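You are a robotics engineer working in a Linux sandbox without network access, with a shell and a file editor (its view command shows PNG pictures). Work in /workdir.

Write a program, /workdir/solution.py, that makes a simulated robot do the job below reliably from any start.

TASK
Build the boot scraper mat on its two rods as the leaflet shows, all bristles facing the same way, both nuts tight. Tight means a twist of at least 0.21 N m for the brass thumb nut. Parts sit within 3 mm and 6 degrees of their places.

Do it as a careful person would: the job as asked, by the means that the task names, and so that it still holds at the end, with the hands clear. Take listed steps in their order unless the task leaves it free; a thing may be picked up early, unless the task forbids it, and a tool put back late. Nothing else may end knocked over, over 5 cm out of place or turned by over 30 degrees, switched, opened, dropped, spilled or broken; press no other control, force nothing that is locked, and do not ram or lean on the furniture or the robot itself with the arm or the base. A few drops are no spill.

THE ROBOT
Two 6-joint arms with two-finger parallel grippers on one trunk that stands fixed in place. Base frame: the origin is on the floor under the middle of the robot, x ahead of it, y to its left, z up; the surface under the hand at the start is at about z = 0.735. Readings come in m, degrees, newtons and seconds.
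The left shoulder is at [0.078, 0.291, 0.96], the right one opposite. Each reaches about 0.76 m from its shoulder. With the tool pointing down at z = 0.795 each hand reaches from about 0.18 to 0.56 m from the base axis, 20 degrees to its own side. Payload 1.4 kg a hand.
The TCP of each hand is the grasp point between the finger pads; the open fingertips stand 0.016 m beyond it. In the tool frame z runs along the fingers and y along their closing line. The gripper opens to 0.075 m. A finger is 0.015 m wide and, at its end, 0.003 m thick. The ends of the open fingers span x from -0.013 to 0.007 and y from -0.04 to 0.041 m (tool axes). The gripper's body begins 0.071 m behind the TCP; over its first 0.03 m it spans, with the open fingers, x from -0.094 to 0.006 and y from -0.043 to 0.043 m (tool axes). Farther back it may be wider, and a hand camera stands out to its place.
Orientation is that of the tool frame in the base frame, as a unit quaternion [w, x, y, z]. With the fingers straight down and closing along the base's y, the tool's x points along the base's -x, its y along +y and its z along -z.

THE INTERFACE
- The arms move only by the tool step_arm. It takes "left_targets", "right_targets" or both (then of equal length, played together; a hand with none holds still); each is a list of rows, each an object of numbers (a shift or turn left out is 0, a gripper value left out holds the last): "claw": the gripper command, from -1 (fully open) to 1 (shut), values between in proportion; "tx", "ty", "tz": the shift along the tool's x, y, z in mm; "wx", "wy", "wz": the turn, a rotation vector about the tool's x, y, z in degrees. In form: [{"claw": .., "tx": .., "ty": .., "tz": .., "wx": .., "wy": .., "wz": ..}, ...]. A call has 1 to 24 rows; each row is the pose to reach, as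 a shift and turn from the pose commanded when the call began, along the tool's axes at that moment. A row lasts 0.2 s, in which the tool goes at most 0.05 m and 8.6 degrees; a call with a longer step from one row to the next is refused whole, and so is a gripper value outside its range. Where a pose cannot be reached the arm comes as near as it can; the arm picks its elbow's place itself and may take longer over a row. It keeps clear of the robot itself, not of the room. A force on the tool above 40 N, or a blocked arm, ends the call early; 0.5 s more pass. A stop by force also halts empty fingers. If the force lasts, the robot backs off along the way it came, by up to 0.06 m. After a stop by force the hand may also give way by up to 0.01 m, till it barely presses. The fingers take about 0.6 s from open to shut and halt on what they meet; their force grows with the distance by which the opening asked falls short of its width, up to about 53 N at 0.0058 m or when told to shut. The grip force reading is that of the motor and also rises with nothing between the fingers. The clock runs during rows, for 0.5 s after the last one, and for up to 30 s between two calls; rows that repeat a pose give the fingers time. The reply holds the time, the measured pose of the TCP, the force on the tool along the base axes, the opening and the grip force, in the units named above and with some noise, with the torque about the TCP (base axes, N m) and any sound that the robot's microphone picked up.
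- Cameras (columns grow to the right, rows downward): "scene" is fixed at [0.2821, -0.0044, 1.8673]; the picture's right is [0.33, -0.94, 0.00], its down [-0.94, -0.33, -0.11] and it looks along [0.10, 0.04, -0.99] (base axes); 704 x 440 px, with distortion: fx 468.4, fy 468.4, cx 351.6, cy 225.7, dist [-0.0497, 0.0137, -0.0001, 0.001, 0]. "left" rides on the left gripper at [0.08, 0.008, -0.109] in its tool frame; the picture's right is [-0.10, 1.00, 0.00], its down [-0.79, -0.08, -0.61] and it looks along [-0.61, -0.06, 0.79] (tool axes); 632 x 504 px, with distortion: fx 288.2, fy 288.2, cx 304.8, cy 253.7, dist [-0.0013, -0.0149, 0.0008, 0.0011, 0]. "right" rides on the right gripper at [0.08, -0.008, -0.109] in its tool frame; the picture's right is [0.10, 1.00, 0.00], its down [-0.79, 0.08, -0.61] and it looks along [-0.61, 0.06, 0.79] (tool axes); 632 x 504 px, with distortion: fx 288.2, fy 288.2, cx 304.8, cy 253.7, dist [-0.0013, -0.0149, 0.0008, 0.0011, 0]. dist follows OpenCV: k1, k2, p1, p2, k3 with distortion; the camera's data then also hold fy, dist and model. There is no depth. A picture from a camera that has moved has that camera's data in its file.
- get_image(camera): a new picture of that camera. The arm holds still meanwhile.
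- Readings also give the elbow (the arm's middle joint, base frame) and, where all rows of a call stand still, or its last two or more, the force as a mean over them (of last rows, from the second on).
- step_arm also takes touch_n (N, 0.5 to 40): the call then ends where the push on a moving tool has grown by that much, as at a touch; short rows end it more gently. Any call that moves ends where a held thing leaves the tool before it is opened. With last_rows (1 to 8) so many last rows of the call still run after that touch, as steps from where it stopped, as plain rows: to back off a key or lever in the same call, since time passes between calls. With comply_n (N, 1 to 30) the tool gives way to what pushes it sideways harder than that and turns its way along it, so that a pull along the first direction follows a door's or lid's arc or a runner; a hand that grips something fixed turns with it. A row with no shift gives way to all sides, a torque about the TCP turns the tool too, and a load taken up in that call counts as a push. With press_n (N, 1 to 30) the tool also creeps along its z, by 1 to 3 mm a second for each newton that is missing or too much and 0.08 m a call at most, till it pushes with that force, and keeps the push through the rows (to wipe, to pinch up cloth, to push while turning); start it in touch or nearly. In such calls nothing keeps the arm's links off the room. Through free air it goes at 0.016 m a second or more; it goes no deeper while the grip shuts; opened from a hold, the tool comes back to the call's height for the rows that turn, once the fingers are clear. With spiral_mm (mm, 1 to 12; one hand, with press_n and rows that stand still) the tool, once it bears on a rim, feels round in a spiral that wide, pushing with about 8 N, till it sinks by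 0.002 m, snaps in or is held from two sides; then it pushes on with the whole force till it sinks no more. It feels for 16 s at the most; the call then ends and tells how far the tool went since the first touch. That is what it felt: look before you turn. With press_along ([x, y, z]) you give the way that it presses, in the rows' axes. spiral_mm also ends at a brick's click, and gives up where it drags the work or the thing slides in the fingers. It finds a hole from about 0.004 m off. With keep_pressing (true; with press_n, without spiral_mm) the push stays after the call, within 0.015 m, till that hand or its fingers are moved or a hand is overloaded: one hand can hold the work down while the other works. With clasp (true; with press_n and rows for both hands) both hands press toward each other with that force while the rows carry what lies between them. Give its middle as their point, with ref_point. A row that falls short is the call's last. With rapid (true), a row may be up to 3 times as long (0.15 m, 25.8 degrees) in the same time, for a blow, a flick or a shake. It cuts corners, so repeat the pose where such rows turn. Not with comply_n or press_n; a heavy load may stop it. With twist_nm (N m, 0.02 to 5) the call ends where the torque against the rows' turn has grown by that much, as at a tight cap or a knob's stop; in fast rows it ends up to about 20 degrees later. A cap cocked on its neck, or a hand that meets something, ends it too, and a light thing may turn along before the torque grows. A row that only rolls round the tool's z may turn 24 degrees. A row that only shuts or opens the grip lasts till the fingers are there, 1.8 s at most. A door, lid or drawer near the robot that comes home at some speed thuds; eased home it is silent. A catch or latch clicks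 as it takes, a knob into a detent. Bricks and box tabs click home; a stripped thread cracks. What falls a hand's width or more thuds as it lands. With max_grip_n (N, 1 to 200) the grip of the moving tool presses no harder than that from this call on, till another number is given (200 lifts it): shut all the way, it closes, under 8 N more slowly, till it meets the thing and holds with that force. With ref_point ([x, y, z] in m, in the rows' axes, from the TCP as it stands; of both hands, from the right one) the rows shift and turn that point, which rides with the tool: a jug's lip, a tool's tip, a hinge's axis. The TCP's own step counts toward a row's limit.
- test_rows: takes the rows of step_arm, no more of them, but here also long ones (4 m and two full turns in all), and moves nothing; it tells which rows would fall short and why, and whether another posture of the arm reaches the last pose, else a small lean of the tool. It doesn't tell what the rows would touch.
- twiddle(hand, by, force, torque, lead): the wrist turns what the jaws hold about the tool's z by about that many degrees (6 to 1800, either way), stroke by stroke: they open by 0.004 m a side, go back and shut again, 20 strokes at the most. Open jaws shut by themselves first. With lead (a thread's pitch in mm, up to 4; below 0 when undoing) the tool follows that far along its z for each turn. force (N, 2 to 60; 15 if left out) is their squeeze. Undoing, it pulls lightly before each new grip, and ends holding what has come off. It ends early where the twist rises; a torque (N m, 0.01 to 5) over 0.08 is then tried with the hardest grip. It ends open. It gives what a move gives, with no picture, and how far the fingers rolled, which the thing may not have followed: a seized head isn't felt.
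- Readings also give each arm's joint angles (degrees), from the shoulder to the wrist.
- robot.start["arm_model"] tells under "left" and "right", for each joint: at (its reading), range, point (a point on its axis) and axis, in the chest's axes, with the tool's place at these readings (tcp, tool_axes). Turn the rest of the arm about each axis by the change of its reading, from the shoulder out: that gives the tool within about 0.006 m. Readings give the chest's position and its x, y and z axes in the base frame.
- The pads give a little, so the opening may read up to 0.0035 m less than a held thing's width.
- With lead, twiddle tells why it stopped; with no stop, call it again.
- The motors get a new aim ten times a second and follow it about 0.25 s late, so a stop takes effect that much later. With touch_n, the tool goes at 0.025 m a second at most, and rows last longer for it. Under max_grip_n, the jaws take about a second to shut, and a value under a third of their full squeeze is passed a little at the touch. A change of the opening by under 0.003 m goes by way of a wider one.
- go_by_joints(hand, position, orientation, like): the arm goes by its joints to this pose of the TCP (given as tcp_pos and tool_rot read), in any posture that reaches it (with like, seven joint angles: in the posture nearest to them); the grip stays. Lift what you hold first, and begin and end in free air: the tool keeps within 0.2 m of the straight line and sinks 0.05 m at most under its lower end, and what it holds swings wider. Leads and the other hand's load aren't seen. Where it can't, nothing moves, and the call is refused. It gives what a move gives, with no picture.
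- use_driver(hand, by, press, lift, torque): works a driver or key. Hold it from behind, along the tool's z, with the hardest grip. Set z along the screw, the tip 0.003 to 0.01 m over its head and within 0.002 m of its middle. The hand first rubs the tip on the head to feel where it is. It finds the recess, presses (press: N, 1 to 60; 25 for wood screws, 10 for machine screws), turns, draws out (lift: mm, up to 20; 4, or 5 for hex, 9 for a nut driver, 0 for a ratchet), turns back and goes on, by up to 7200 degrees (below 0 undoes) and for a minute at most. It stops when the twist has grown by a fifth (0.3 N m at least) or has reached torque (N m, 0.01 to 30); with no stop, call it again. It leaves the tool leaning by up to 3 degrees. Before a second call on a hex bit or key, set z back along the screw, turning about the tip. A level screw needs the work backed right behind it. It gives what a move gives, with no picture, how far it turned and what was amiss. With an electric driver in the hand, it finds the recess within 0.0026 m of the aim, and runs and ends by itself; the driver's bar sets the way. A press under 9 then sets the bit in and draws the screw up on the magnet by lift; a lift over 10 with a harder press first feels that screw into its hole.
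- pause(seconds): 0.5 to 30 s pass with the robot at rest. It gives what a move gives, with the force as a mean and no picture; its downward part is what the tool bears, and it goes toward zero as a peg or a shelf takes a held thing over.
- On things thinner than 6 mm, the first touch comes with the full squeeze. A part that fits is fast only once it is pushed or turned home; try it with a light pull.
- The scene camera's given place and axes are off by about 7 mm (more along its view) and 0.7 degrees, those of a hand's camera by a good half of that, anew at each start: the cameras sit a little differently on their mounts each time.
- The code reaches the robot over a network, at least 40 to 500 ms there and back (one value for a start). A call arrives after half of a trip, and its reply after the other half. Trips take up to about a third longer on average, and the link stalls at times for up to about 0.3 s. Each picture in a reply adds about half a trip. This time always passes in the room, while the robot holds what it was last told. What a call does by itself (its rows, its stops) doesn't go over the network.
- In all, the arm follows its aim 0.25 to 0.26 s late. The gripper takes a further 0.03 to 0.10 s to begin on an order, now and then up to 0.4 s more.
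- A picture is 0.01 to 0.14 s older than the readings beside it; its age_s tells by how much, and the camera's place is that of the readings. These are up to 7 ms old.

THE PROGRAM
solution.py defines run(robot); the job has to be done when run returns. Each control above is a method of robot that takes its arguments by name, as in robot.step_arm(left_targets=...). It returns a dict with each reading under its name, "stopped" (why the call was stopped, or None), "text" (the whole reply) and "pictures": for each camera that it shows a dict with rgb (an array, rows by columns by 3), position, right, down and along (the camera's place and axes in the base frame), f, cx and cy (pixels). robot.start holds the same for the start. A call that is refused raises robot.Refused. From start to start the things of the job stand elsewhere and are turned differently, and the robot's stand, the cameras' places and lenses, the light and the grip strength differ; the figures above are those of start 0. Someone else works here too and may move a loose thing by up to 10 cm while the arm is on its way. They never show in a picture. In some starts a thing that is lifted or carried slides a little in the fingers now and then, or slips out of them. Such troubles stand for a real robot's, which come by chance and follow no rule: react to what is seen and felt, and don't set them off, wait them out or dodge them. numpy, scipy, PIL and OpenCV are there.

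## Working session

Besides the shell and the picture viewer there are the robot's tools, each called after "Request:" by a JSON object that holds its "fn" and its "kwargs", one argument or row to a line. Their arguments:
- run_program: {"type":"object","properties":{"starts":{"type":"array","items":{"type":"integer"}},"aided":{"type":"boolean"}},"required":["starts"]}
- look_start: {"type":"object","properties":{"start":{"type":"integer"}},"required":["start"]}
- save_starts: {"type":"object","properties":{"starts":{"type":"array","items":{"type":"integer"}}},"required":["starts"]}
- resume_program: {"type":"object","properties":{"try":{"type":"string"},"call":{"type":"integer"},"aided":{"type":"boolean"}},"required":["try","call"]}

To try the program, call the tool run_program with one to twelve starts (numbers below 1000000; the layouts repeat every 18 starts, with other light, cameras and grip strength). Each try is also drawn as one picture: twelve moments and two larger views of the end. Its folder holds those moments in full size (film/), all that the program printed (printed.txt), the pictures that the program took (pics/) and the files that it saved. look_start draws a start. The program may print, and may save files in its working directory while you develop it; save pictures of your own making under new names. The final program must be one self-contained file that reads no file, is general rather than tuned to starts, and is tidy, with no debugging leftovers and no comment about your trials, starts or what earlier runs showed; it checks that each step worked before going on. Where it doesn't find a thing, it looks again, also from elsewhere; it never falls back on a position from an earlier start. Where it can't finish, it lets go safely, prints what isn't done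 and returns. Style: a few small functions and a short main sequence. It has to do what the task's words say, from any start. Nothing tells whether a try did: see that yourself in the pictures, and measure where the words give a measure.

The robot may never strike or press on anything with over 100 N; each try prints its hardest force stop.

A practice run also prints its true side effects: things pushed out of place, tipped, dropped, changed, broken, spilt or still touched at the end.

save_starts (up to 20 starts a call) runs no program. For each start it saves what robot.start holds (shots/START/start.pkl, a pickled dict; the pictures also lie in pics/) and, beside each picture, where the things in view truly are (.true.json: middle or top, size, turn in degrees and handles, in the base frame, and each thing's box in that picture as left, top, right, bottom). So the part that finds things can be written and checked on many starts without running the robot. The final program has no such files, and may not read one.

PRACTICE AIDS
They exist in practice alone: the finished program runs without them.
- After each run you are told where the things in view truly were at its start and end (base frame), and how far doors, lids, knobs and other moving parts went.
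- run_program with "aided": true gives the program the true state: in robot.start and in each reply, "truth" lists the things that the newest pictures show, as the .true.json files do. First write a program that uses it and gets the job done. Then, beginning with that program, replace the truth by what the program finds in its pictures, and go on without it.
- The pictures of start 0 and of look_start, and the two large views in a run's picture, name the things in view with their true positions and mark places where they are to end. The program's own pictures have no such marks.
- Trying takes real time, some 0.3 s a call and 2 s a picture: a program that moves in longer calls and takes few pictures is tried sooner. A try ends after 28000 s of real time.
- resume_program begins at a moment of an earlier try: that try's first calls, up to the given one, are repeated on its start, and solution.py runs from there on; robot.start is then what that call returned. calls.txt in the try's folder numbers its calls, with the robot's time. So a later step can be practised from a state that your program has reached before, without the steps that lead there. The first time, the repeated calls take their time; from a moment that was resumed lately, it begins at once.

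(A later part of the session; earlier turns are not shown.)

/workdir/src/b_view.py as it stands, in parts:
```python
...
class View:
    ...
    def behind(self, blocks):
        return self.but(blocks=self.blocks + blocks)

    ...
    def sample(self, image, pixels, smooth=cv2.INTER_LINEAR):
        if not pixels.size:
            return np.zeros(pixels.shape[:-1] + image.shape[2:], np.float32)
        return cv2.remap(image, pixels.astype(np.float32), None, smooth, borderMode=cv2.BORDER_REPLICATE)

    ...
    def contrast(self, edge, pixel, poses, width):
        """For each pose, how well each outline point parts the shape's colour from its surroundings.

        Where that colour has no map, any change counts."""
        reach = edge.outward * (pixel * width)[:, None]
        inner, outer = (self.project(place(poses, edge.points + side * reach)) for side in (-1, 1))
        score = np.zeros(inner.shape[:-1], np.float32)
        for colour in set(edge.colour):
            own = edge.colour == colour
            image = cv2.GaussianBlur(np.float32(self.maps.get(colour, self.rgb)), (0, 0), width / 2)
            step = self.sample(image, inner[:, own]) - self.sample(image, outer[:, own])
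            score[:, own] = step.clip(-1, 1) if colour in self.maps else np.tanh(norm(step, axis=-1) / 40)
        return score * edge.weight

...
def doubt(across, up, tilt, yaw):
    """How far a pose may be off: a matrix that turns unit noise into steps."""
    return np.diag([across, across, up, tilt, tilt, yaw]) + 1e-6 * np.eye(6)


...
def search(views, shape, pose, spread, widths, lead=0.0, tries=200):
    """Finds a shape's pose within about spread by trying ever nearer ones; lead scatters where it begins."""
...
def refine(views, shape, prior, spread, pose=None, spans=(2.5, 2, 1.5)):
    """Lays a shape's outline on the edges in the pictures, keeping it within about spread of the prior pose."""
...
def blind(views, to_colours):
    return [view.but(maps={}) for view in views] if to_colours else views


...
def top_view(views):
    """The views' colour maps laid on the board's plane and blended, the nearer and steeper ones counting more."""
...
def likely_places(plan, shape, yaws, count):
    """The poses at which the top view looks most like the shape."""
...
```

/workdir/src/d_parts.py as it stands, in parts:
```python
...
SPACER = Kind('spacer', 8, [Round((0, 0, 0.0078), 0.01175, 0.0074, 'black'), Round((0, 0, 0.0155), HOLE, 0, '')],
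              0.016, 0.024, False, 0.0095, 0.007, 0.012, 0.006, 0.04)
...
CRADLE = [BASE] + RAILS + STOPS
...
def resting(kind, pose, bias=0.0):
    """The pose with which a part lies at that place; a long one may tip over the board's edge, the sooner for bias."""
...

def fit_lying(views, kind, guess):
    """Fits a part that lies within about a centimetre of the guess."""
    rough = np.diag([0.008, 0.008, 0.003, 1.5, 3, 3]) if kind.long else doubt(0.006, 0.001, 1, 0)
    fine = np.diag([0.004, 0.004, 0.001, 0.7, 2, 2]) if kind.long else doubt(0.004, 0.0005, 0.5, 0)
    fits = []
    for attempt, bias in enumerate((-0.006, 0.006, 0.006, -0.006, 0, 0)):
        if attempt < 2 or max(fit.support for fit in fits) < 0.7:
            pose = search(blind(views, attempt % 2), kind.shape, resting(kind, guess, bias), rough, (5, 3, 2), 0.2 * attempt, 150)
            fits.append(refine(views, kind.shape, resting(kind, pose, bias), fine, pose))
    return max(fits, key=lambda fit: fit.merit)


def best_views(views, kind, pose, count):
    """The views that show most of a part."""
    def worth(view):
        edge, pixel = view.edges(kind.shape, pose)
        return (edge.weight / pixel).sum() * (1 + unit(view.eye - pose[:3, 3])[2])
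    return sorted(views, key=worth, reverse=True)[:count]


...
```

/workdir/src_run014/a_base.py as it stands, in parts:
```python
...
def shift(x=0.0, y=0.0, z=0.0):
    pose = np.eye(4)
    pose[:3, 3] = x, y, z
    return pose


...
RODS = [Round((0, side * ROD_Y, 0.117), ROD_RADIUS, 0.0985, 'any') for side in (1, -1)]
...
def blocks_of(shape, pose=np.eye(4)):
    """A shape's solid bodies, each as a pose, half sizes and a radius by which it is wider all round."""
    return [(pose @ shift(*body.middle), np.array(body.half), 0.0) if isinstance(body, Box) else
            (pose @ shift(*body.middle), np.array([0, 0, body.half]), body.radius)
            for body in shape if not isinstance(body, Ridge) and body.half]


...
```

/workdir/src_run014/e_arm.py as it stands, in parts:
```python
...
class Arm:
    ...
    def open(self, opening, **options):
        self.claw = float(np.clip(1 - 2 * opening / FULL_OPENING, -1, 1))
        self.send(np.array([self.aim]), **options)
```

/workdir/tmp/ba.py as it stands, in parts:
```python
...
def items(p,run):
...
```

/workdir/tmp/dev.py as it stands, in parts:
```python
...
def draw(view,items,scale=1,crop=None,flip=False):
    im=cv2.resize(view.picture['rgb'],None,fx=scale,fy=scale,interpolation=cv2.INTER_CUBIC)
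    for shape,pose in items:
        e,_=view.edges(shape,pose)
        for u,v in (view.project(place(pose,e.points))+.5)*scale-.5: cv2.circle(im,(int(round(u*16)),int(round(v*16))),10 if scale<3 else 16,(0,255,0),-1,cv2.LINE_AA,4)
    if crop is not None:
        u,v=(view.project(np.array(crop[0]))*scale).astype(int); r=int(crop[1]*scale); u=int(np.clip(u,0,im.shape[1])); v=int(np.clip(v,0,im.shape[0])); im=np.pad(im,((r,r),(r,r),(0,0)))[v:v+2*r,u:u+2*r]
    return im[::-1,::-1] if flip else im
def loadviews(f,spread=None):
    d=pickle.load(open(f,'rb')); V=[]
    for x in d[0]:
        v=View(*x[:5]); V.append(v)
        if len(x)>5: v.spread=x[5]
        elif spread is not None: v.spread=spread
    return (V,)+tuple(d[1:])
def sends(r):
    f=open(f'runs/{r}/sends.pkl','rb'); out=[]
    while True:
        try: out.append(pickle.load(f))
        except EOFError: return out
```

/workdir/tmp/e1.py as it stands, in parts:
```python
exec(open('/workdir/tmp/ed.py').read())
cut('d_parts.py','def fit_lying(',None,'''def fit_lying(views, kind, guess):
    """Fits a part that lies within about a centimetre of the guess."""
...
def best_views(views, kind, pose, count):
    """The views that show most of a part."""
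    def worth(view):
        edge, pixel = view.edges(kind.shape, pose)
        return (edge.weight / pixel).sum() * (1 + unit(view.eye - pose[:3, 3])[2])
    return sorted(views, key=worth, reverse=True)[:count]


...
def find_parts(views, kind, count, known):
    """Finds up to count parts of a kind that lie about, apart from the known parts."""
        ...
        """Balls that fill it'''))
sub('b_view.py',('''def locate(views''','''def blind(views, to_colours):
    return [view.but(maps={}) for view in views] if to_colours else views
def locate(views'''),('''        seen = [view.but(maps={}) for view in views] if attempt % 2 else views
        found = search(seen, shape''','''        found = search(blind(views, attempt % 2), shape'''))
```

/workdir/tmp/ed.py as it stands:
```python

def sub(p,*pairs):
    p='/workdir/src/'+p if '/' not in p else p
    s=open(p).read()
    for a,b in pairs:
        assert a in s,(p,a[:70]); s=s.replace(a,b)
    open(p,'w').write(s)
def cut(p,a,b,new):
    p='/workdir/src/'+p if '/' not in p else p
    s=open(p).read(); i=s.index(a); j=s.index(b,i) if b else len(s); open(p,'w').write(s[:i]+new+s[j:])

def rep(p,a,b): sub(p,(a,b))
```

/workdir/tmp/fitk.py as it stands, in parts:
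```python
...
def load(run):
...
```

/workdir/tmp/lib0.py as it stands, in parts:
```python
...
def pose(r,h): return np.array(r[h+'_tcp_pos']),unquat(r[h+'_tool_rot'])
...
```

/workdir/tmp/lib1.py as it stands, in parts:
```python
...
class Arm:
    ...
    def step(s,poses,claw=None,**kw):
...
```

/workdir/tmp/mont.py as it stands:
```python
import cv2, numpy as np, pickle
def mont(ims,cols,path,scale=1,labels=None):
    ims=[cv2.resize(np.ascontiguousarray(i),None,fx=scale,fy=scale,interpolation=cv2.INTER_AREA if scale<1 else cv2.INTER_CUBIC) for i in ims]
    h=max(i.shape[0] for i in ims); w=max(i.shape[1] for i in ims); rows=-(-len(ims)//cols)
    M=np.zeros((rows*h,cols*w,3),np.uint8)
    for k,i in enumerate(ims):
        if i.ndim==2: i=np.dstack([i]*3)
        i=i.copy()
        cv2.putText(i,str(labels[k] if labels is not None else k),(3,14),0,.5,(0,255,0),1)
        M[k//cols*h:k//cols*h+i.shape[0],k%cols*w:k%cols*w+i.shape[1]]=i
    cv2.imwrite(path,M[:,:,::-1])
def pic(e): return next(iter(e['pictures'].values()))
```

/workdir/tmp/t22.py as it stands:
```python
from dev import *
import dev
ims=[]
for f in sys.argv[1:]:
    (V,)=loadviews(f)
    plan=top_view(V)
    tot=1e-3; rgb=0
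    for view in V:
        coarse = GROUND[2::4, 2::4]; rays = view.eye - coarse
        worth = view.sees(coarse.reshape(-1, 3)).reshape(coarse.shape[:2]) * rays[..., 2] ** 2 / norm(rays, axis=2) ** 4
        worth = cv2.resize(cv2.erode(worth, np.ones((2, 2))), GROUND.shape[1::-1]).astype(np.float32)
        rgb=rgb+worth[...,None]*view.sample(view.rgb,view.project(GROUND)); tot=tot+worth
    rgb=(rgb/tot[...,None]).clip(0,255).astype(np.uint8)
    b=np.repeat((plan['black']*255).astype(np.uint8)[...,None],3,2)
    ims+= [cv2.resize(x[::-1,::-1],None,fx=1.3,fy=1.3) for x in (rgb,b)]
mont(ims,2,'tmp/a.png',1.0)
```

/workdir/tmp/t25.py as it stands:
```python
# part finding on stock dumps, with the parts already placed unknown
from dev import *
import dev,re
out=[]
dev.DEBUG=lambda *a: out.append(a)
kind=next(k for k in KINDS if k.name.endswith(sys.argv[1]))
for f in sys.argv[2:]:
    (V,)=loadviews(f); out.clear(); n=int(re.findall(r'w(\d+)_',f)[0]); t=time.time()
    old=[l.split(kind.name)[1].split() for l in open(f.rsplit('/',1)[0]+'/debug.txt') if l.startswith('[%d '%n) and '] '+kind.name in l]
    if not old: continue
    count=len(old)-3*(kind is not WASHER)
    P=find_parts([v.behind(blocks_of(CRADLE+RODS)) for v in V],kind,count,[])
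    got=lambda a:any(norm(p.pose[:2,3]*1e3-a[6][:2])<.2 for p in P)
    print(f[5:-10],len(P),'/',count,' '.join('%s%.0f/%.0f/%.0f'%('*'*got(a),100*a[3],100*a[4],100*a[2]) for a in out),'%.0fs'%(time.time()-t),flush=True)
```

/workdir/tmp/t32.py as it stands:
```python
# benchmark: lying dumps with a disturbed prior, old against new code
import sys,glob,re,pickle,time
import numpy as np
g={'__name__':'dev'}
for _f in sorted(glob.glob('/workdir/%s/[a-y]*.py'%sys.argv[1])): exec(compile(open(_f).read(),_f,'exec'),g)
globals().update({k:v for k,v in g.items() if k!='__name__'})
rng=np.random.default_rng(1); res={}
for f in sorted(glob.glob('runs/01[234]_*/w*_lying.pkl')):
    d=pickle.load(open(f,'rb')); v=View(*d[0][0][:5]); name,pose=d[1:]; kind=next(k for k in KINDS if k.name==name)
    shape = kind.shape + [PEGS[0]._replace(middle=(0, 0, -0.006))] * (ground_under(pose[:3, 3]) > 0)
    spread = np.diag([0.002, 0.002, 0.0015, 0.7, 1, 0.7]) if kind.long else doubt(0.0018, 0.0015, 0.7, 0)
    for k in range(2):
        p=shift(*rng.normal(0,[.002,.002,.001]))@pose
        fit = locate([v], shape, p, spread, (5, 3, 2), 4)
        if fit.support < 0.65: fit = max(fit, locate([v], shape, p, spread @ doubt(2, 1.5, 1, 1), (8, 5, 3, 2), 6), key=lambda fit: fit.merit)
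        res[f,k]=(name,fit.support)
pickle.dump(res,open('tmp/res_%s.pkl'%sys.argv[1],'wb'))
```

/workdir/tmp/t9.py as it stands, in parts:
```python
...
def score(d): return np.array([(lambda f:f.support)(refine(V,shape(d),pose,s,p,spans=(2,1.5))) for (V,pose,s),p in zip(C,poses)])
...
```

```bash
cd /workdir && cat > tmp/t33.py <<'EOF'
from dev import *
import dev,re
out=[]
dev.DEBUG=lambda *a: out.append(a)
for f in sys.argv[1:]:
    (V,)=loadviews(f); out.clear()
    P=find_parts([v.behind(blocks_of(CRADLE+RODS)) for v in V],SPACER,8,[])
    print(f)
    for a in out: print(a[2:5],a[5],a[6][:3])
EOF
sed -i "s/(plan\['black'\]\*255)/(plan['black']*100).clip(0,255)/" tmp/t22.py
OMP_NUM_THREADS=1 python3 tmp/t33.py runs/014_start46/w34_stock.pkl & OMP_NUM_THREADS=1 python3 tmp/t22.py runs/014_start46/w34_stock.pkl runs/014_start48/w32_stock.pkl; wait
```

```text
runs/014_start46/w34_stock.pkl
(0.84, 0.92, 0.84) [65. 66. 66. 66.] [-120.1  -53.9   -0.1]
(0.88, 0.95, 0.89) [66. 66. 63. 66.] [ 55.7 130.5  -0.2]
(0.7, 0.85, 0.77) [66. 66. 66. 66.] [51.4 66.2 -0. ]
(0.77, 0.93, 0.81) [65. 66. 66. 66.] [-60.2 -76.7   0. ]
(0.74, 0.84, 0.81) [66. 66. 66. 66.] [ 56.5 -20.7   0. ]
(0.66, 0.88, 0.84) [66. 51. 54.  0.] [-199.9 -240.5    0.1]
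(0.48, 0.62, 0.59) [66. 65. 66. 16.] [-199.8  -87.9   -0.1]
(0.45, 0.31, 0.28) [66. 66. 66. 66.] [-201.7   64.1    0.1]
(0.25, 0.2, 0.16) [66. 50. 47. 31.] [-208.3  195.4    0.1]
(0.3, 0.29, 0.17) [66. 66. 21.  0.] [ -57.5 -628.   -12. ]
(0.35, 0.36, 0.36) [66. 66.  0. 10.] [  70.5 -358.9   -0. ]
(0.18, 0.32, 0.25) [66. 66. 48. 66.] [-222.1 -393.5   -0.1]
(0.28, 0.21, 0.17) [66. 66. 66. 66.] [-109.1 -409.4  -12.2]
(0.17, 0.25, 0.21) [66. 66. 66.  0.] [-221.9 -543.8  -11.8]
(0.18, 0.25, 0.24) [66. 66. 66.  0.] [-222.8 -544.3  -11.8]
(0.28, 0.2, 0.17) [66. 66. 63. 53.] [-207.6  133.3   -0. ]
(0.22, 0.2, 0.12) [66. 66. 41.  0.] [-215.4  -53.5   -0.1]
(0.27, 0.47, 0.43) [66. 66. 66. 66.] [ 189.  -184.1  -11.9]
(0.2, 0.25, 0.25) [66. 66. 66. 59.] [  94.6 -188.3   -0.1]
(0.26, 0.32, 0.29) [66. 66. 66. 66.] [-149.3 -189.5   -0.1]
```

View /workdir/tmp/a.png

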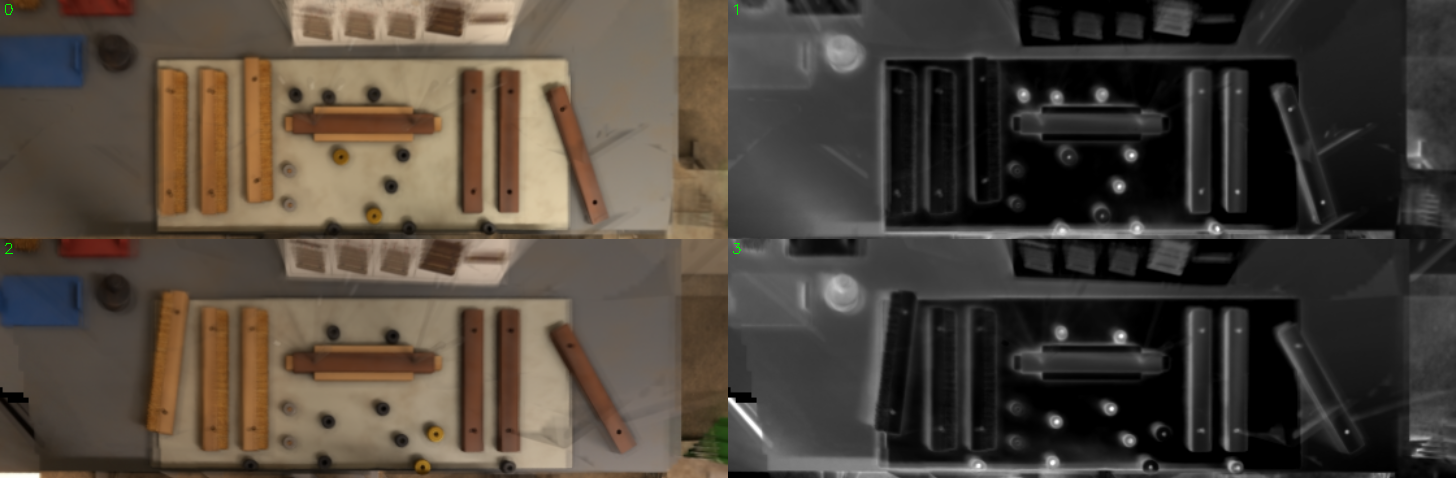

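```bash
cd /workdir && cat > tmp/t34.py <<'EOF'
from dev import *
ims=[]
for f,p in (('runs/014_start46/w34_stock.pkl',(-.2024,.0567)),('runs/014_start46/w34_stock.pkl',(-.1998,-.0879)),('runs/014_start48/w32_stock.pkl',(-.197,.2181))):
    (V,)=loadviews(f); pose=shift(*p)
    V=[v.behind(blocks_of(CRADLE+RODS)) for v in V]
    B=best_views(V,SPACER,pose,5)
    G=likely_places(top_view(V),SPACER.shape,[0],20)
    print([ (g[:2,3]*1e3).round() for g in G if norm(g[:2,3]-p)<.03])
    fit=refine(B[:4],SPACER.shape,pose,doubt(.004,.0005,.5,0)); print(fit.support,fit.weakest,fit.contrast,fit.met/(fit.shown+1))
    for v in B: ims.append(draw(v,[(SPACER.shape,fit.pose)],6,(fit.pose[:3,3],22),True))
mont(ims,5,'tmp/a.png',1.0)
EOF
OMP_NUM_THREADS=1 python3 tmp/t34.py
```

```text
[array([-202.,   60.])]
0.7200902934536206 0.7051611028176644 0.4292453705927746 [0.7373 0.7552 0.6973 0.6588]
[array([-200.,  -88.])]
0.6111627906974488 0.5913608423103768 0.4790089252043743 [0.6746 0.3474 0.7745 0.6322]
[array([-197.,  222.])]
0.761240310077429 0.7377488901260307 0.5921403639456805 [0.5559 0.8576 0.7774 0.8233]
```

View /workdir/tmp/a.png

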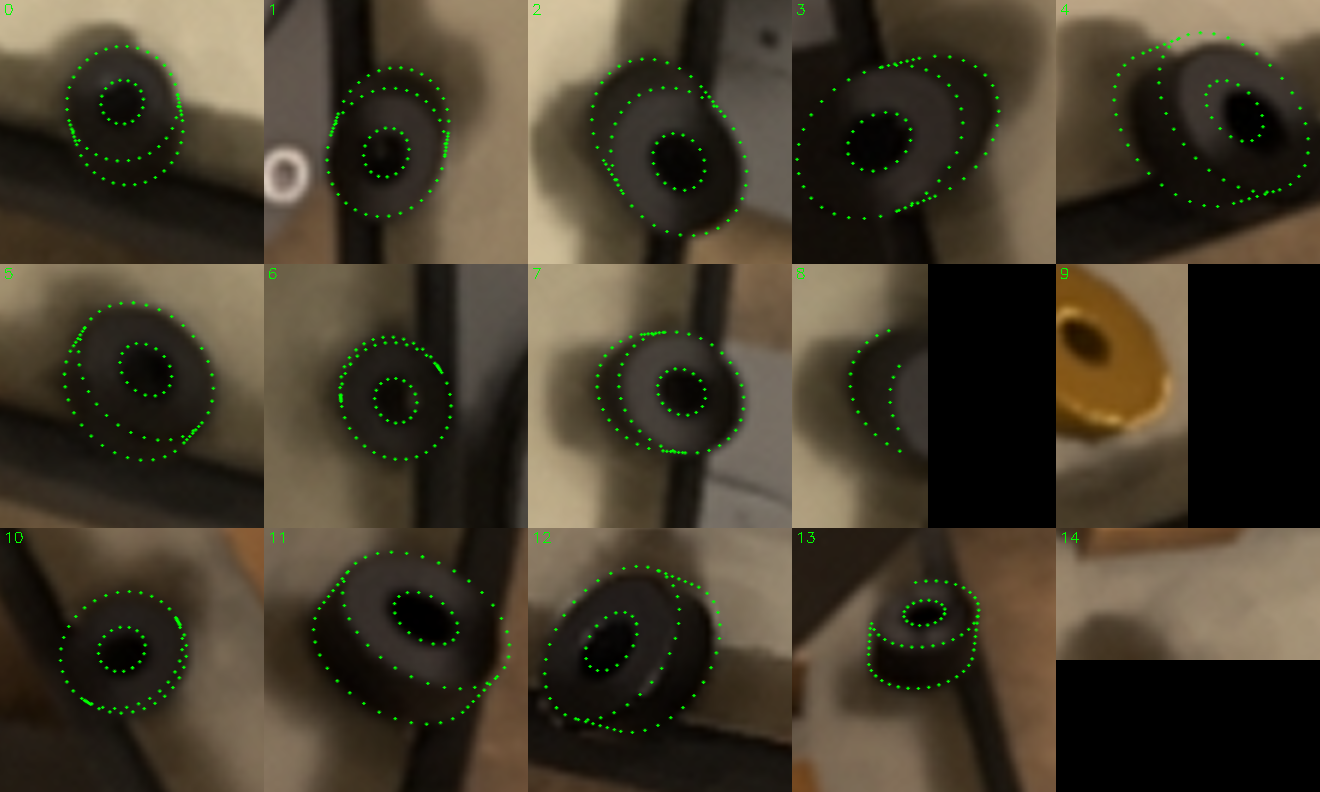

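```bash
cd /workdir && cat > tmp/e2.py <<'EOF'
exec(open('/workdir/tmp/ed.py').read())
cut('d_parts.py','def fit_lying(','def best_views(','''def fit_lying(views, kind, guess):
    """Fits a part that lies within about a centimetre of the guess."""
    if not kind.long:
        return locate(views, kind.shape, guess, doubt(0.003, 0.0005, 0.5, 0), (4, 2), 4)
    rough, fine = np.diag([0.008, 0.008, 0.003, 1.5, 3, 3]), np.diag([0.004, 0.004, 0.001, 0.7, 2, 2])
    fits = []
    for attempt, bias in enumerate((-0.006, 0.006, 0.006, -0.006, 0, 0)):
        if attempt < 2 or max(fit.support for fit in fits) < 0.7:
            pose = search(blind(views, attempt % 2), kind.shape, resting(kind, guess, bias), rough, (5, 3, 2), 0.2 * attempt, 150)
            fits.append(refine(views, kind.shape, resting(kind, pose, bias), fine, pose))
    return max(fits, key=lambda fit: fit.merit)


''')
EOF
python3 tmp/e2.py; (OMP_NUM_THREADS=1 timeout 560 python3 tmp/t25.py spacer $(ls runs/014*/w*_stock.pkl | head -22) > tmp/o1.txt &  OMP_NUM_THREADS=1 timeout 560 python3 tmp/t25.py spacer $(ls runs/014*/w*_stock.pkl | tail -n +23) > tmp/o2.txt; wait); cat tmp/o1.txt tmp/o2.txt | sed -E 's/ [1-3]?[0-9]\/[0-9]+\/-?[0-9]+//g'
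```

```text
014_start37/w32 8 / 8 *87/83/84 *90/87/81 *91/87/85 *87/81/78 *88/75/73 *92/80/77 *96/90/93 *92/88/65 6s
014_start38/w101 7 / 8 *87/84/84 *92/88/83 *96/95/88 *85/83/86 *93/86/83 *88/85/85 49/45/69 *92/89/63 18s
014_start38/w132 7 / 8 *95/93/85 *89/88/84 *96/94/85 *82/74/82 *77/74/76 *80/76/83 42/41/81 *93/92/69 44/41/42 17s
014_start38/w162 7 / 8 *96/94/85 *97/93/85 *97/95/88 *95/93/90 *92/89/87 *97/94/82 48/43/73 *97/94/70 48/36/44 17s
014_start38/w192 7 / 8 *89/87/82 *91/87/81 *93/83/77 *87/82/81 *84/80/84 *81/74/84 45/41/62 *96/93/64 8s
014_start38/w37 8 / 8 *90/88/87 *84/79/88 *97/94/94 *98/95/92 *93/90/87 *89/86/86 *96/94/89 *90/89/72 2s
014_start38/w727 0 / 1 11s
014_start38/w754 0 / 1 10s
014_start38/w781 0 / 1 8s
014_start38/w808 0 / 1 41/32/66 42/41/15 43/37/24 9s
014_start38/w851 0 / 1 42/38/51 16s
014_start38/w877 0 / 1 42/33/24 11s
014_start38/w916 0 / 1 12s
014_start39/w42 8 / 8 *95/91/92 *95/91/89 *96/92/82 *94/93/93 *97/94/81 *88/87/83 *91/88/74 *92/91/73 3s
014_start39/w712 1 / 1 *94/93/51 3s
014_start39/w758 1 / 1 *87/83/50 2s
014_start39/w784 1 / 1 *83/67/61 4s
014_start39/w810 1 / 1 *80/61/53 2s
014_start39/w836 1 / 1 *95/88/57 3s
014_start39/w871 1 / 1 *90/88/45 2s
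014_start39/w900 1 / 1 *86/81/36 7s
014_start41/w39 8 / 8 *93/91/77 *93/90/68 *94/92/72 *90/88/65 *93/86/74 *82/77/75 *94/91/71 *73/68/61 6s
014_start42/w32 8 / 8 *80/75/78 *93/91/90 *89/77/82 *92/88/83 *95/90/91 *94/88/86 *94/90/78 *96/94/60 3s
014_start42/w94 8 / 8 *88/85/83 *93/89/78 *96/95/82 *95/93/87 *89/86/85 *85/83/77 *92/91/58 *89/85/36 10s
014_start46/w34 8 / 8 *92/84/84 *94/89/88 *85/76/70 *93/81/77 *84/81/74 *88/84/66 *63/60/48 *72/70/43 45/38/26 19s
014_start48/w316 6 / 6 *79/74/77 *86/81/79 *84/83/80 *81/77/78 *76/73/66 *95/91/63 2s
014_start48/w32 7 / 8 *92/87/69 *94/87/81 *84/81/84 *85/83/78 *93/91/89 *76/73/59 *75/70/50 51/43/54 16s
014_start48/w599 3 / 3 *84/80/66 *80/77/57 *72/67/50 4s
014_start48/w631 2 / 3 *92/91/44 *79/75/55 45/44/35 6s
014_start48/w658 3 / 3 *90/87/74 *89/87/33 *79/75/44 4s
014_start48/w689 3 / 3 *79/75/70 *79/74/54 *93/89/65 1s
014_start48/w803 2 / 2 *89/88/54 *72/69/62 45/36/31 13s
014_start48/w829 2 / 2 *90/87/72 *74/72/55 2s
014_start48/w867 1 / 2 *84/81/62 54/52/47 45/35/9 43/39/23 9s
014_start48/w901 1 / 2 *80/73/58 41/34/33 44/37/58 47/39/28 6s
014_start48/w928 2 / 2 *84/80/68 *77/74/69 1s
014_start48/w961 2 / 2 *69/60/31 *78/75/40 40/33/27 13s
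014_start48/w988 2 / 2 *87/83/65 *79/75/67 1s
014_start49/w32 8 / 8 *87/78/78 *89/83/87 *84/82/77 *82/80/70 *67/57/72 *92/90/81 *79/76/59 *82/79/57 16s
014_start49/w541 1 / 1 *72/66/72 2s
014_start51/w33 8 / 8 *92/90/89 *86/80/87 *79/76/78 *95/92/82 *92/89/76 *87/77/69 *89/85/71 *90/89/66 3s
014_start52/w32 8 / 8 *92/83/88 *87/68/71 *86/85/82 *83/81/80 *90/84/88 *91/90/78 *81/78/62 *90/87/80 4s
```

```bash
cd /workdir && cp -r src src_pre && cat > tmp/e3.py <<'EOF'
exec(open('/workdir/tmp/ed.py').read())
sub('b_view.py',('''            step = self.sample(image, inner[:, own]) - self.sample(image, outer[:, own])
            score[:, own] = step.clip(-1, 1) if colour in self.maps else np.tanh(norm(step, axis=-1) / 40)
''','''            inside, outside = self.sample(image, inner[:, own]), self.sample(image, outer[:, own])
            score[:, own] = ((inside - outside).clip(-1, 1) if colour in self.maps else
                             np.tanh(norm(inside - outside, axis=-1) / (12 + 0.04 * (inside + outside).sum(-1))))
'''))
EOF
python3 tmp/e3.py; (OMP_NUM_THREADS=1 timeout 560 python3 tmp/t25.py spacer $(ls runs/014_start4[268]/w*_stock.pkl runs/014_start39/w*_stock.pkl ) > tmp/o1.txt &  OMP_NUM_THREADS=1 timeout 560 python3 tmp/t32.py src > tmp/o2.txt; wait); cat tmp/o1.txt tmp/o2.txt | sed -E 's/ [1-3]?[0-9]\/[0-9]+\/-?[0-9]+//g'; python3 - <<'EOF'
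import pickle,numpy as np
r=pickle.load(open('/workdir/tmp/res_src.pkl','rb'))
for n in set(v[0] for v in r.values()):
    s=np.array([v[1] for v in r.values() if v[0]==n]); print(n,len(s),s.mean().round(3),(s<.55).sum(),(s<.65).sum())
print([(k[0][5:],round(v[1],2)) for k,v in r.items() if v[1]<.55])
EOF
```

```text
014_start39/w42 8 / 8 *95/91/92 *95/91/89 *96/92/82 *95/93/93 *97/94/81 *88/87/83 *92/89/74 *92/91/73 3s
014_start39/w712 1 / 1 *95/93/51 3s
014_start39/w758 1 / 1 *87/83/50 2s
014_start39/w784 1 / 1 *83/68/61 5s
014_start39/w810 1 / 1 *81/61/53 2s
014_start39/w836 1 / 1 *95/87/57 4s
014_start39/w871 1 / 1 *90/88/45 2s
014_start39/w900 1 / 1 *86/80/36 6s
014_start42/w32 8 / 8 *80/75/78 *93/91/90 *89/77/82 *92/88/83 *95/90/91 *93/87/86 *94/90/78 *96/94/60 2s
014_start42/w94 8 / 8 *89/85/83 *92/89/78 *96/95/82 *95/94/87 *89/86/85 *85/83/77 *92/91/58 *89/85/36 4s
014_start46/w34 8 / 8 *92/84/84 *94/89/88 *85/76/70 *92/81/77 *84/81/74 *88/85/66 *62/60/48 *72/70/43 46/39/26 14s
014_start48/w316 6 / 6 *79/74/77 *86/81/79 *84/83/80 *80/78/78 *76/73/66 *95/91/63 2s
014_start48/w32 8 / 8 *92/87/69 *94/87/81 *85/82/84 *85/83/78 *93/91/89 *76/73/59 *75/70/50 *91/89/47 7s
014_start48/w599 3 / 3 *84/80/66 *80/77/57 *72/67/50 4s
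014_start48/w631 2 / 3 *93/92/44 *79/75/55 46/44/35 9s
014_start48/w658 2 / 3 *90/87/74 48/44/46 *78/74/44 44/40/27 13s
014_start48/w689 3 / 3 *79/74/70 *79/74/54 *93/89/65 1s
014_start48/w803 2 / 2 *89/87/54 *71/68/62 45/36/31 12s
014_start48/w829 2 / 2 *90/87/72 *73/71/55 2s
014_start48/w867 1 / 2 *84/81/62 54/52/47 45/35/9 11s
014_start48/w901 1 / 2 *80/73/58 44/37/58 44/40/27 8s
014_start48/w928 2 / 2 *85/81/68 *77/73/69 2s
014_start48/w961 1 / 2 41/36/7 *79/76/40 40/33/27 9s
014_start48/w988 2 / 2 *87/83/65 *79/75/67 1s
slat 66 0.958 0 0
spacer 288 0.805 21 23
washer 42 0.811 0 0
nut 72 0.773 6 6
bristle bar 74 0.834 4 4
[('012_start18/w124_lying.pkl', np.float64(0.06)), ('012_start18/w124_lying.pkl', np.float64(0.06)), ('012_start18/w1459_lying.pkl', np.float64(0.1)), ('012_start18/w1459_lying.pkl', np.float64(0.07)), ('012_start22/w274_lying.pkl', np.float64(0.41)), ('012_start22/w274_lying.pkl', np.float64(0.46)), ('012_start27/w1149_lying.pkl', np.float64(0.0)), ('012_start27/w1149_lying.pkl', np.float64(0.0)), ('012_start35/w167_lying.pkl', np.float64(0.12)), ('012_start35/w167_lying.pkl', np.float64(0.14)), ('013_start27/w1132_lying.pkl', np.float64(0.0)), ('013_start27/w1132_lying.pkl', np.float64(0.0)), ('014_start38/w105_lying.pkl', np.float64(0.48)), ('014_start38/w105_lying.pkl', np.float64(0.36)), ('014_start38/w136_lying.pkl', np.float64(0.37)), ('014_start38/w166_lying.pkl', np.float64(0.36)), ('014_start38/w166_lying.pkl', np.float64(0.41)), ('014_start38/w819_lying.pkl', np.float64(0.46)), ('014_start38/w819_lying.pkl', np.float64(0.46)), ('014_start38/w888_lying.pkl', np.float64(0.31)), ('014_start38/w888_lying.pkl', np.float64(0.22)), ('014_start38/w921_lying.pkl', np.float64(0.06)), ('014_start38/w921_lying.pkl', np.float64(0.07)), ('014_start39/w845_lying.pkl',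 np.float64(0.11)), ('014_start39/w845_lying.pkl', np.float64(0.15)), ('014_start41/w594_lying.pkl', np.float64(0.48)), ('014_start41/w594_lying.pkl', np.float64(0.51)), ('014_start42/w100_lying.pkl', np.float64(0.49)), ('014_start42/w100_lying.pkl', np.float64(0.48)), ('014_start48/w290_lying.pkl', np.float64(0.0)), ('014_start48/w290_lying.pkl', np.float64(0.0))]
```

```bash
cd /workdir && grep -c "out of reach" runs/01[234]*/debug.txt | grep -v ":0"; grep -h "out of reach" runs/014_start48/debug.txt | head -3 | cut -c1-700; grep -h "out of reach" runs/01[23]*/debug.txt | head -4 | cut -c1-600; cat runs/01[234]*/debug.txt | grep " send " | sed -E 's/.* w [0-9.]+//' | sed -E 's/-?[0-9]+(\.[0-9]+)?/N/g' | cut -c1-200 | sort | uniq -c | sort -rn | head -30
```

```text
runs/014_start39/debug.txt:1
runs/014_start48/debug.txt:26
[1082 2292s c472]    send l 7  err [-14.    0.7  15.4] F [1.4, 0.7, 5.7] M [0.01, 1.25, -0.03] w 0.0453  left hand out of reach, approached as far as the arm can: row 4 (row 4: the arm would meet the robot's body; short by 0.005 m and 0.0 degrees)
[1083 2294s c472]    send l 3  err [-18.6   1.4  18.9] F [0.1, 0.7, 3.5] M [0.02, 0.7, 0.0] w 0.0453  left hand out of reach, approached as far as the arm can: row 3 (row 3: the arm would meet the robot's body; short by 0.004 m and 1.0 degrees)
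[1084 2295s c472]    send l 3  err [-22.6   3.1  22.3] F [-0.5, 1.0, 4.9] M [0.0, 0.76, -0.07] w 0.0453  left hand out of reach, approached as far as the arm can: row 2 (row 2: the arm would meet the robot's body; short by 0.004 m and 1.0 degrees)
  12426  
     17   left hand out of reach, approached as far as the arm can: row N (row N: joint N at its end (N is at the shoulder); short by N m and N degrees)
     17   heard: thud
     11  stopped in row N (right hand): the force on the tool changed by as much as was asked; the commanded pose now lies on the row's line, as far along as the tool got stopped in row N (right hand): the fo
      9   left hand out of reach, approached as far as the arm can: row N (row N: the arm would meet the robot's body; short by N m and N degrees)
      8  stopped in row N (right hand): the torque grew by the amount asked; the commanded pose is now the measured one stopped in row N (right hand): the torque grew by the amount asked; the commanded pose i
      8  stopped in row N (left hand): the force on the tool changed by as much as was asked; the commanded pose now lies on the row's line, as far along as the tool got stopped in row N (left hand): the forc
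      5  stopped in row N (left hand): the torque grew by the amount asked; the commanded pose is now the measured one stopped in row N (left hand): the torque grew by the amount asked; the commanded pose is 
      5  stopped in row N (left hand): the held thing left the tool; the commanded pose is now the measured one stopped in row N (left hand): the held thing left the tool; the commanded pose is now the measur
      3  stopped in row N (right hand): the held thing left the tool; the commanded pose is now the measured one stopped in row N (right hand): the held thing left the tool; the commanded pose is now the meas
      1   right hand out of reach, approached as far as the arm can: row N (row N: the arm can't take that pose from this posture; short by N m and N degrees)
```

```bash
cd /workdir && grep -B3 -A8 "out of reach" runs/014_start39/debug.txt | cut -c1-330; grep -h "the force on the tool changed" runs/014_start4*/debug.txt | head -3 | cut -c1-420; sed -n '/^\[1078 /,/^\[1100 /p' runs/014_start48/debug.txt | cut -c1-250
```

```text
[893 2230s c361] fix right 0.7 0.57 [205.] [-0.7  1.9  1.2  0.2 -0.   0.2] sd [0.2 0.2 0.4 0.1 0.  0.1]
[894 2234s c361]    send r 9  err [ 3.2 -0.6 -1.3] F [-0.7, -1.3, -0.5] M [0.0, -0.02, -0.03] w 0.0414 
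[895 2234s c362] fix right 0.72 0.72 [214.] [-0.5 -0.6  0.8  0.1  0.  -0. ] sd [0.3 0.4 0.6 0.1 0.1 0.1]
[896 2238s c362]    send r 16  err [-41.3 311.7 202. ] F [0.8, 1.5, 1.1] M [0.01, 0.0, -0.02] w 0.0414  right hand out of reach, approached as far as the arm can: row 3 (row 3: the arm can't take that pose from this posture; short by 0.018 m and 3.0 degrees)
[897 2238s c362] fix right 0.73 0.72 [226.] [ 1.9 -3.1  1.8  0.  -0.2 -0.3] sd [0.2 0.3 0.5 0.1 0.1 0.1]
[898 2245s c362]    send r 24  err [ 31.  313.8 169.7] F [0.4, -0.4, 1.7] M [0.01, 0.05, 0.01] w 0.0414 
[899 2247s c362]    send r 2  err [ 42.9 315.8 161.9] F [-2.8, 1.0, -1.1] M [0.01, 0.0, -0.07] w 0.0414 
[900 2247s c363] fix right 0.9 0.74 [274.] [-0.4 -2.3 -0.9 -0.1  0.1 -0.3] sd [0.2 0.5 0.4 0.  0.1 0.1]
[900 2247s c367] bristle bar 0.57 0.68 0.84 [82. 80. 90. 68.] True [-72.8 298.1   0.2   0.2   0.6 -88.4]
[900 2247s c367] bristle bar 0.01 0.06 0.15 [112. 112.   0.   0.] True [  29.1 -699.8  -12.    -0.    -0.1   -4.3]
[900 2247s c367] bristle bar 0.01 0.06 0.13 [112. 112.   0.   0.] True [  30.7 -696.8  -11.7   -0.    -0.1   -3.3]
[900 2247s c367] bristle bar 0.01 0.06 0.13 [112. 112.   0.   0.] True [  30.5 -696.6  -11.6   -0.1   -0.    -3.4]
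[1312 2680s c389]    send r 2 {'touch_n': 5} err [0.1 0.6 9.9] F [-1.4, -1.7, -0.7] M [0.17, -0.06, 0.03] w 0.029 stopped in row 2 (right hand): the force on the tool changed by as much as was asked; the commanded pose now lies on the row's line, as far along as the tool got stopped in row 2 (right hand): the force on the tool changed by as much as was asked; the commanded pose now lies on the row's line, as far alon
[383 743s c178]    send l 12 {'touch_n': 5} err [ 5.1  0.4 76.3] F [-0.6, -0.4, -0.8] M [0.01, 0.0, -0.01] w 0.0217 stopped in row 3 (left hand): the force on the tool changed by as much as was asked; the commanded pose now lies on the row's line, as far along as the tool got stopped in row 3 (left hand): the force on the tool changed by as much as was asked; the commanded pose now lies on the row's line, as far alon
[561 1061s c225]    send l 14 {'touch_n': 5} err [ 2.1 -0.9 74.2] F [-1.9, 1.8, 2.8] M [0.0, -0.03, 0.03] w 0.0225 stopped in row 4 (left hand): the force on the tool changed by as much as was asked; the commanded pose now lies on the row's line, as far along as the tool got stopped in row 4 (left hand): the force on the tool changed by as much as was asked; the commanded pose now lies on the row's line, as far along
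[1078 2285s c472]    send l 1  err [-7.5 -0.6 -0.9] F [-0.1, 0.8, -0.9] M [0.02, 0.02, 0.0] w 0.064 
[1078 2285s c472]    settle [1.5 0.3 0.4] [ 0.03 -0.02 -0.03  0.43 -0.23 -0.09]
[1078 2285s c472] at grasp [ 1.4 -0.5 -0.4  0.2  0.4 -0.1] dz -0.4
[1079 2286s c472]    send l 1 {'max_grip_n': 200} err [-7.5 -0.7 -0.9] F [-0.3, 0.3, 1.0] M [-0.04, -0.06, 0.0] w 0.0453 
[1079 2286s c472] closed bristle bar 0.0453 59.5
[1080 2289s c472]    send l 9  err [-15.8   2.1  -9. ] F [0.3, -0.1, -2.7] M [0.02, 0.09, 0.01] w 0.0453 
[1081 2291s c472]    send l 6  err [-12.2   2.9  -3.4] F [-0.2, 1.3, -1.8] M [-0.01, 0.13, -0.01] w 0.0453 
[1082 2292s c472]    send l 7  err [-14.    0.7  15.4] F [1.4, 0.7, 5.7] M [0.01, 1.25, -0.03] w 0.0453  left hand out of reach, approached as far as the arm can: row 4 (row 4: the arm would meet the robot's body; short by 0.005 m and 0.0 degrees)
[1082 2292s c472]    settle [16.9  4.  12.4] [-0.17 -3.55 -0.49  7.11 -1.83 -0.55]
[1083 2294s c472]    send l 3  err [-18.6   1.4  18.9] F [0.1, 0.7, 3.5] M [0.02, 0.7, 0.0] w 0.0453  left hand out of reach, approached as far as the arm can: row 3 (row 3: the arm would meet the robot's body; short by 0.004 m and 1.0 degrees)
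[1083 2294s c472]    settle [16.6  4.4 12.5] [-0.01 -3.5  -0.57  7.22 -1.92 -0.53]
[1084 2295s c472]    send l 3  err [-22.6   3.1  22.3] F [-0.5, 1.0, 4.9] M [0.0, 0.76, -0.07] w 0.0453  left hand out of reach, approached as far as the arm can: row 2 (row 2: the arm would meet the robot's body; short by 0.004 m and 1.0 degrees)
[1084 2295s c472]    settle [16.7  4.3 12.4] [-0.05 -3.48 -0.56  7.2  -1.91 -0.56]
[1085 2296s c472]    send l 3  err [-27.2   3.4  25.6] F [0.4, 0.1, 4.6] M [0.03, 0.78, -0.06] w 0.0453  left hand out of reach, approached as far as the arm can: row 2 (row 2: the arm would meet the robot's body; short by 0.005 m and 1.0 degrees)
[1085 2296s c472]    settle [16.9  4.  12.4] [-0.11 -3.58 -0.41  6.98 -1.94 -0.49]
[1086 2297s c472]    send l 3  err [-31.6   4.1  28.8] F [-0.5, 1.4, 4.9] M [-0.04, 0.91, -0.12] w 0.0453  left hand out of reach, approached as far as the arm can: row 2 (row 2: the arm would meet the robot's body; short by 0.004 m and 1.0 degrees)
[1086 2297s c472]    settle [16.9  4.3 12.2] [-0.07 -3.47 -0.51  7.14 -1.9  -0.59]
[1087 2298s c472]    send l 3  err [-35.9   4.9  31.8] F [0.4, 0.3, 4.1] M [0.05, 0.78, -0.01] w 0.0453  left hand out of reach, approached as far as the arm can: row 2 (row 2: the arm would meet the robot's body; short by 0.005 m and 1.0 degrees)
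[1087 2298s c472]    settle [17.1  4.2 12.1] [-0.12 -3.46 -0.48  7.11 -1.91 -0.52]
[1088 2300s c472]    send l 3  err [-39.8   5.7  34.8] F [2.2, -0.1, 3.9] M [0.07, 0.73, 0.03] w 0.0453  left hand out of reach, approached as far as the arm can: row 2 (row 2: the arm would meet the robot's body; short by 0.004 m and 1.0 degrees)
[1088 2300s c472]    settle [16.9  4.4 12.1] [-0.06 -3.46 -0.49  7.09 -1.93 -0.46]
[1089 2301s c472]    send l 3  err [-44.    6.2  37.8] F [0.8, 1.1, 1.2] M [-0.01, 0.47, -0.06] w 0.0453  left hand out of reach, approached as far as the arm can: row 2 (row 2: the arm would meet the robot's body; short by 0.004 m and 1.0 degrees)
[1089 2301s c472]    settle [17.4  4.  12.1] [-0.21 -3.36 -0.64  7.33 -1.87 -0.5 ]
[1090 2302s c472]    send l 10  err [-51.8   8.5  60.1] F [-0.5, 0.3, -1.1] M [0.03, 0.19, 0.01] w 0.0453  left hand out of reach, approached as far as the arm can: row 4 (row 4: the arm would meet the robot's body; short by 0.007 m and 1.0 degrees)
[1090 2302s c472] put down [-22.1 253.1   0.   -0.   -0.  -93. ] [ -6.  -25.8  18.2  -5.2   0.9  -0.7]
[1091 2304s c472]    send l 1 {'max_grip_n': 200} err [-51.1   7.8  60.1] F [0.4, 0.3, -0.5] M [-0.04, 0.18, -0.03] w 0.0639 
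[1092 2307s c472]    send l 12  err [-18.2   4.9  63.9] F [0.3, -0.6, -0.6] M [0.01, 0.02, 0.01] w 0.0639 
[1092 2307s c472] pick right bristle bar 7.8 [-47.5 260.4   0.   -0.   -0.  -93.7] tool z [ 0.5  -0.03 -0.87] 0.064
[1093 2308s c472]    send r 1  err [5.9 2.1 2.6] F [-1.3, -0.5, -0.5] M [0.01, -0.02, 0.0] w 0.064 
[1094 2310s c472]    send l 13  err [  77.1 -205.7  -38.6] F [-1.2, 0.0, -0.1] M [0.03, -0.02, 0.01] w 0.0639  left hand out of reach, approached as far as the arm can: row 4 (row 4: joint 4 at its end (1 is at the shoulder); short by 0.021 m and 3.0
[1095 2310s c472]    send l 13  err [  78.2 -216.7  -37.9] F [-0.8, 1.0, -1.0] M [0.01, -0.03, -0.01] w 0.0639  left hand out of reach, approached as far as the arm can: row 1 (row 1: joint 4 at its end (1 is at the shoulder); short by 0.023 m and 5.
[1095 2310s c472] FAILED no free way for the right arm
[1095 2310s c472] pick right bristle bar 7.8 [-47.5 260.4   0.   -0.   -0.  -93.7] tool z [ 0.5  -0.03 -0.87] 0.064
[1096 2312s c472]    send r 1  err [5.9 2.1 2.5] F [0.7, -0.3, 0.6] M [-0.01, 0.0, 0.0] w 0.064 
[1097 2313s c472]    send l 14  err [  78.9 -244.1  -46.6] F [-0.1, 0.4, -0.8] M [0.03, 0.05, 0.05] w 0.0639  left hand out of reach, approached as far as the arm can: row 1 (row 1: joint 4 at its end (1 is at the shoulder); short by 0.009 m and 2.0 
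[1098 2314s c472]    send l 16  err [  80.2 -255.7  -49.1] F [-2.5, 0.1, -1.1] M [0.02, -0.02, 0.04] w 0.0639  left hand out of reach, approached as far as the arm can: row 1 (row 1: joint 4 at its end (1 is at the shoulder); short by 0.025 m and 5.0
[1098 2314s c472] FAILED no free way for the right arm
[1098 2314s c473] pick right bristle bar 7.8 [-47.5 260.4   0.   -0.   -0.  -93.7] tool z [ 0.5  -0.03 -0.87] 0.064
[1099 2315s c473]    send r 1  err [5.9 2.  2.5] F [-0.3, 0.3, 0.2] M [-0.04, 0.01, 0.04] w 0.064 
[1100 2316s c473]    send l 16  err [  81.6 -267.7  -51.7] F [-0.7, -0.3, 0.0] M [0.05, 0.0, 0.02] w 0.0639  left hand out of reach, approached as far as the arm can: row 1 (row 1: joint 4 at its end (1 is at the shoulder); short by 0.024 m and 6.0 d
```

```bash
cd /workdir && cat > tmp/t35.py <<'EOF'
from dev import *
S=sends('014_start39')
for i,s in enumerate(S):
    if s[0] in (894,896,898):
        print(s[0],s[1],'read after',s[3].round(1),s[6]['right_joint angles']); print(s[2][:5].round(1)); print(s[2][-1].round(1))
        if s[0]==896: print(s[6]['text'])
S=sends('014_start48')
for s in S:
    if s[0] in (1081,1082,1083,1084): print(s[0],s[3].round(1),s[2][-1].round(1),s[2][min(3,len(s[2])-1)].round(1))
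EOF
OMP_NUM_THREADS=1 python3 tmp/t35.py
```

```text
894 right read after [ 47.3  43.8 -70.7  76.9 -18.8 -74.2] [47.2, 44.2, 0.0, 18.6, 77.3, 108.8, -74.2]
[[ 34.4  41.8 -52.   71.2 -25.8 -53.7]
 [ 36.6  41.  -53.1  71.  -24.6 -57.2]
 [ 38.8  40.3 -54.2  70.8 -23.4 -60.8]
 [ 41.   39.6 -55.3  70.6 -22.3 -64.2]
 [ 43.2  39.  -56.5  70.4 -21.1 -67.7]]
[ 47.6  37.6 -58.7  70.  -18.8 -74.6]
896 right read after [ 46.   44.2 -68.   76.8 -18.9 -74.4] [46.0, 44.8, 0.0, 20.7, 77.5, 108.9, -74.4]
[[ 47.4  40.7 -64.7  73.4 -18.8 -74.4]
 [ 47.3  43.8 -70.7  76.9 -18.8 -74.2]
 [ 44.3  44.8 -68.   77.4 -19.3 -74.4]
 [ 41.5  45.3 -65.8  77.6 -19.4 -74.5]
 [ 38.7  45.9 -63.5  77.8 -19.5 -74.6]]
[ 11.9  51.6 -40.6  79.6 -20.3 -73.3]
t: 2238.1
left_tcp_pos: [0.2193, 0.4236, 1.068]
left_tool_rot: [0.194, -0.269, 0.939, 0.088]
left_contact_force: [0.3, -0.4, 0.1]
left_moment: [0.02, 0.03, -0.03]
left_grip_width: 0.0402
left_grasp_force: 0.1
left_joint angles: [-35.2, -24.1, 0.0, 103.6, 76.0, 92.1, -3.7]
left_elbow: [-0.0093, 0.25, 1.2007]
right_tcp_pos: [0.4928, 0.0127, 1.1226]
right_tool_rot: [-0.266, 0.786, -0.51, 0.228]
right_contact_force: [0.8, 1.5, 1.1]
right_moment: [0.01, 0.0, -0.02]
right_grip_width: 0.0414
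right_grasp_force: 0.1
right_joint angles: [46.0, 44.8, 0.0, 20.7, 77.5, 108.9, -74.4]
right_elbow: [0.2033, -0.1519, 1.1453]
right hand out of reach, approached as far as the arm can: row 3 (row 3: the arm can't take that pose from this posture; short by 0.018 m and 3.0 degrees)
right joints allow a turn about the tool's z of: [0.0, -40.0]
chest position: [-0.0, -0.0, 0.9599]
chest axes: [[1.0, 0.0, 0.0], [0.0, 1.0, 0.0], [0.0, 0.0, 1.0]]
898 right read after [  3.7  19.7 -33.2  46.1  38.6 -97.8] [3.7, 19.9, 0.0, 56.6, 46.2, 51.4, -97.8]
[[ 15.8  50.6 -44.   79.2 -19.8 -73.7]
 [ 19.6  49.6 -47.3  78.8 -19.3 -74.1]
 [ 23.4  48.6 -50.6  78.5 -18.8 -74.6]
 [ 27.1  47.6 -53.8  78.1 -18.3 -75. ]
 [ 30.8  46.6 -57.   77.8 -17.9 -75.4]]
[ -23.3   42.   -51.2   76.2   15.3 -108.1]
1081 [-37.8   4.5  45.5  22.8  15.1 -30.9] [-38.    4.9  44.7  21.1  17.1 -30.7] [-35.4   4.2  45.5  20.7  15.8 -28. ]
1082 [-38.   10.7  49.8  12.9  14.9 -31. ] [-37.8  14.6  50.8   5.5  17.1 -30.2] [-37.8  12.4  50.1   8.9  16.8 -30.3]
1083 [-37.8  10.8  49.7  13.1  14.8 -31. ] [-37.6  15.7  50.9   3.3  17.7 -30.1] [-37.6  15.7  50.9   3.3  17.7 -30.1]
1084 [-37.9  10.8  49.7  13.   14.8 -31.1] [-37.7  16.8  51.1   1.2  18.2 -29.9] [-37.7  16.8  51.1   1.2  18.2 -29.9]
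```

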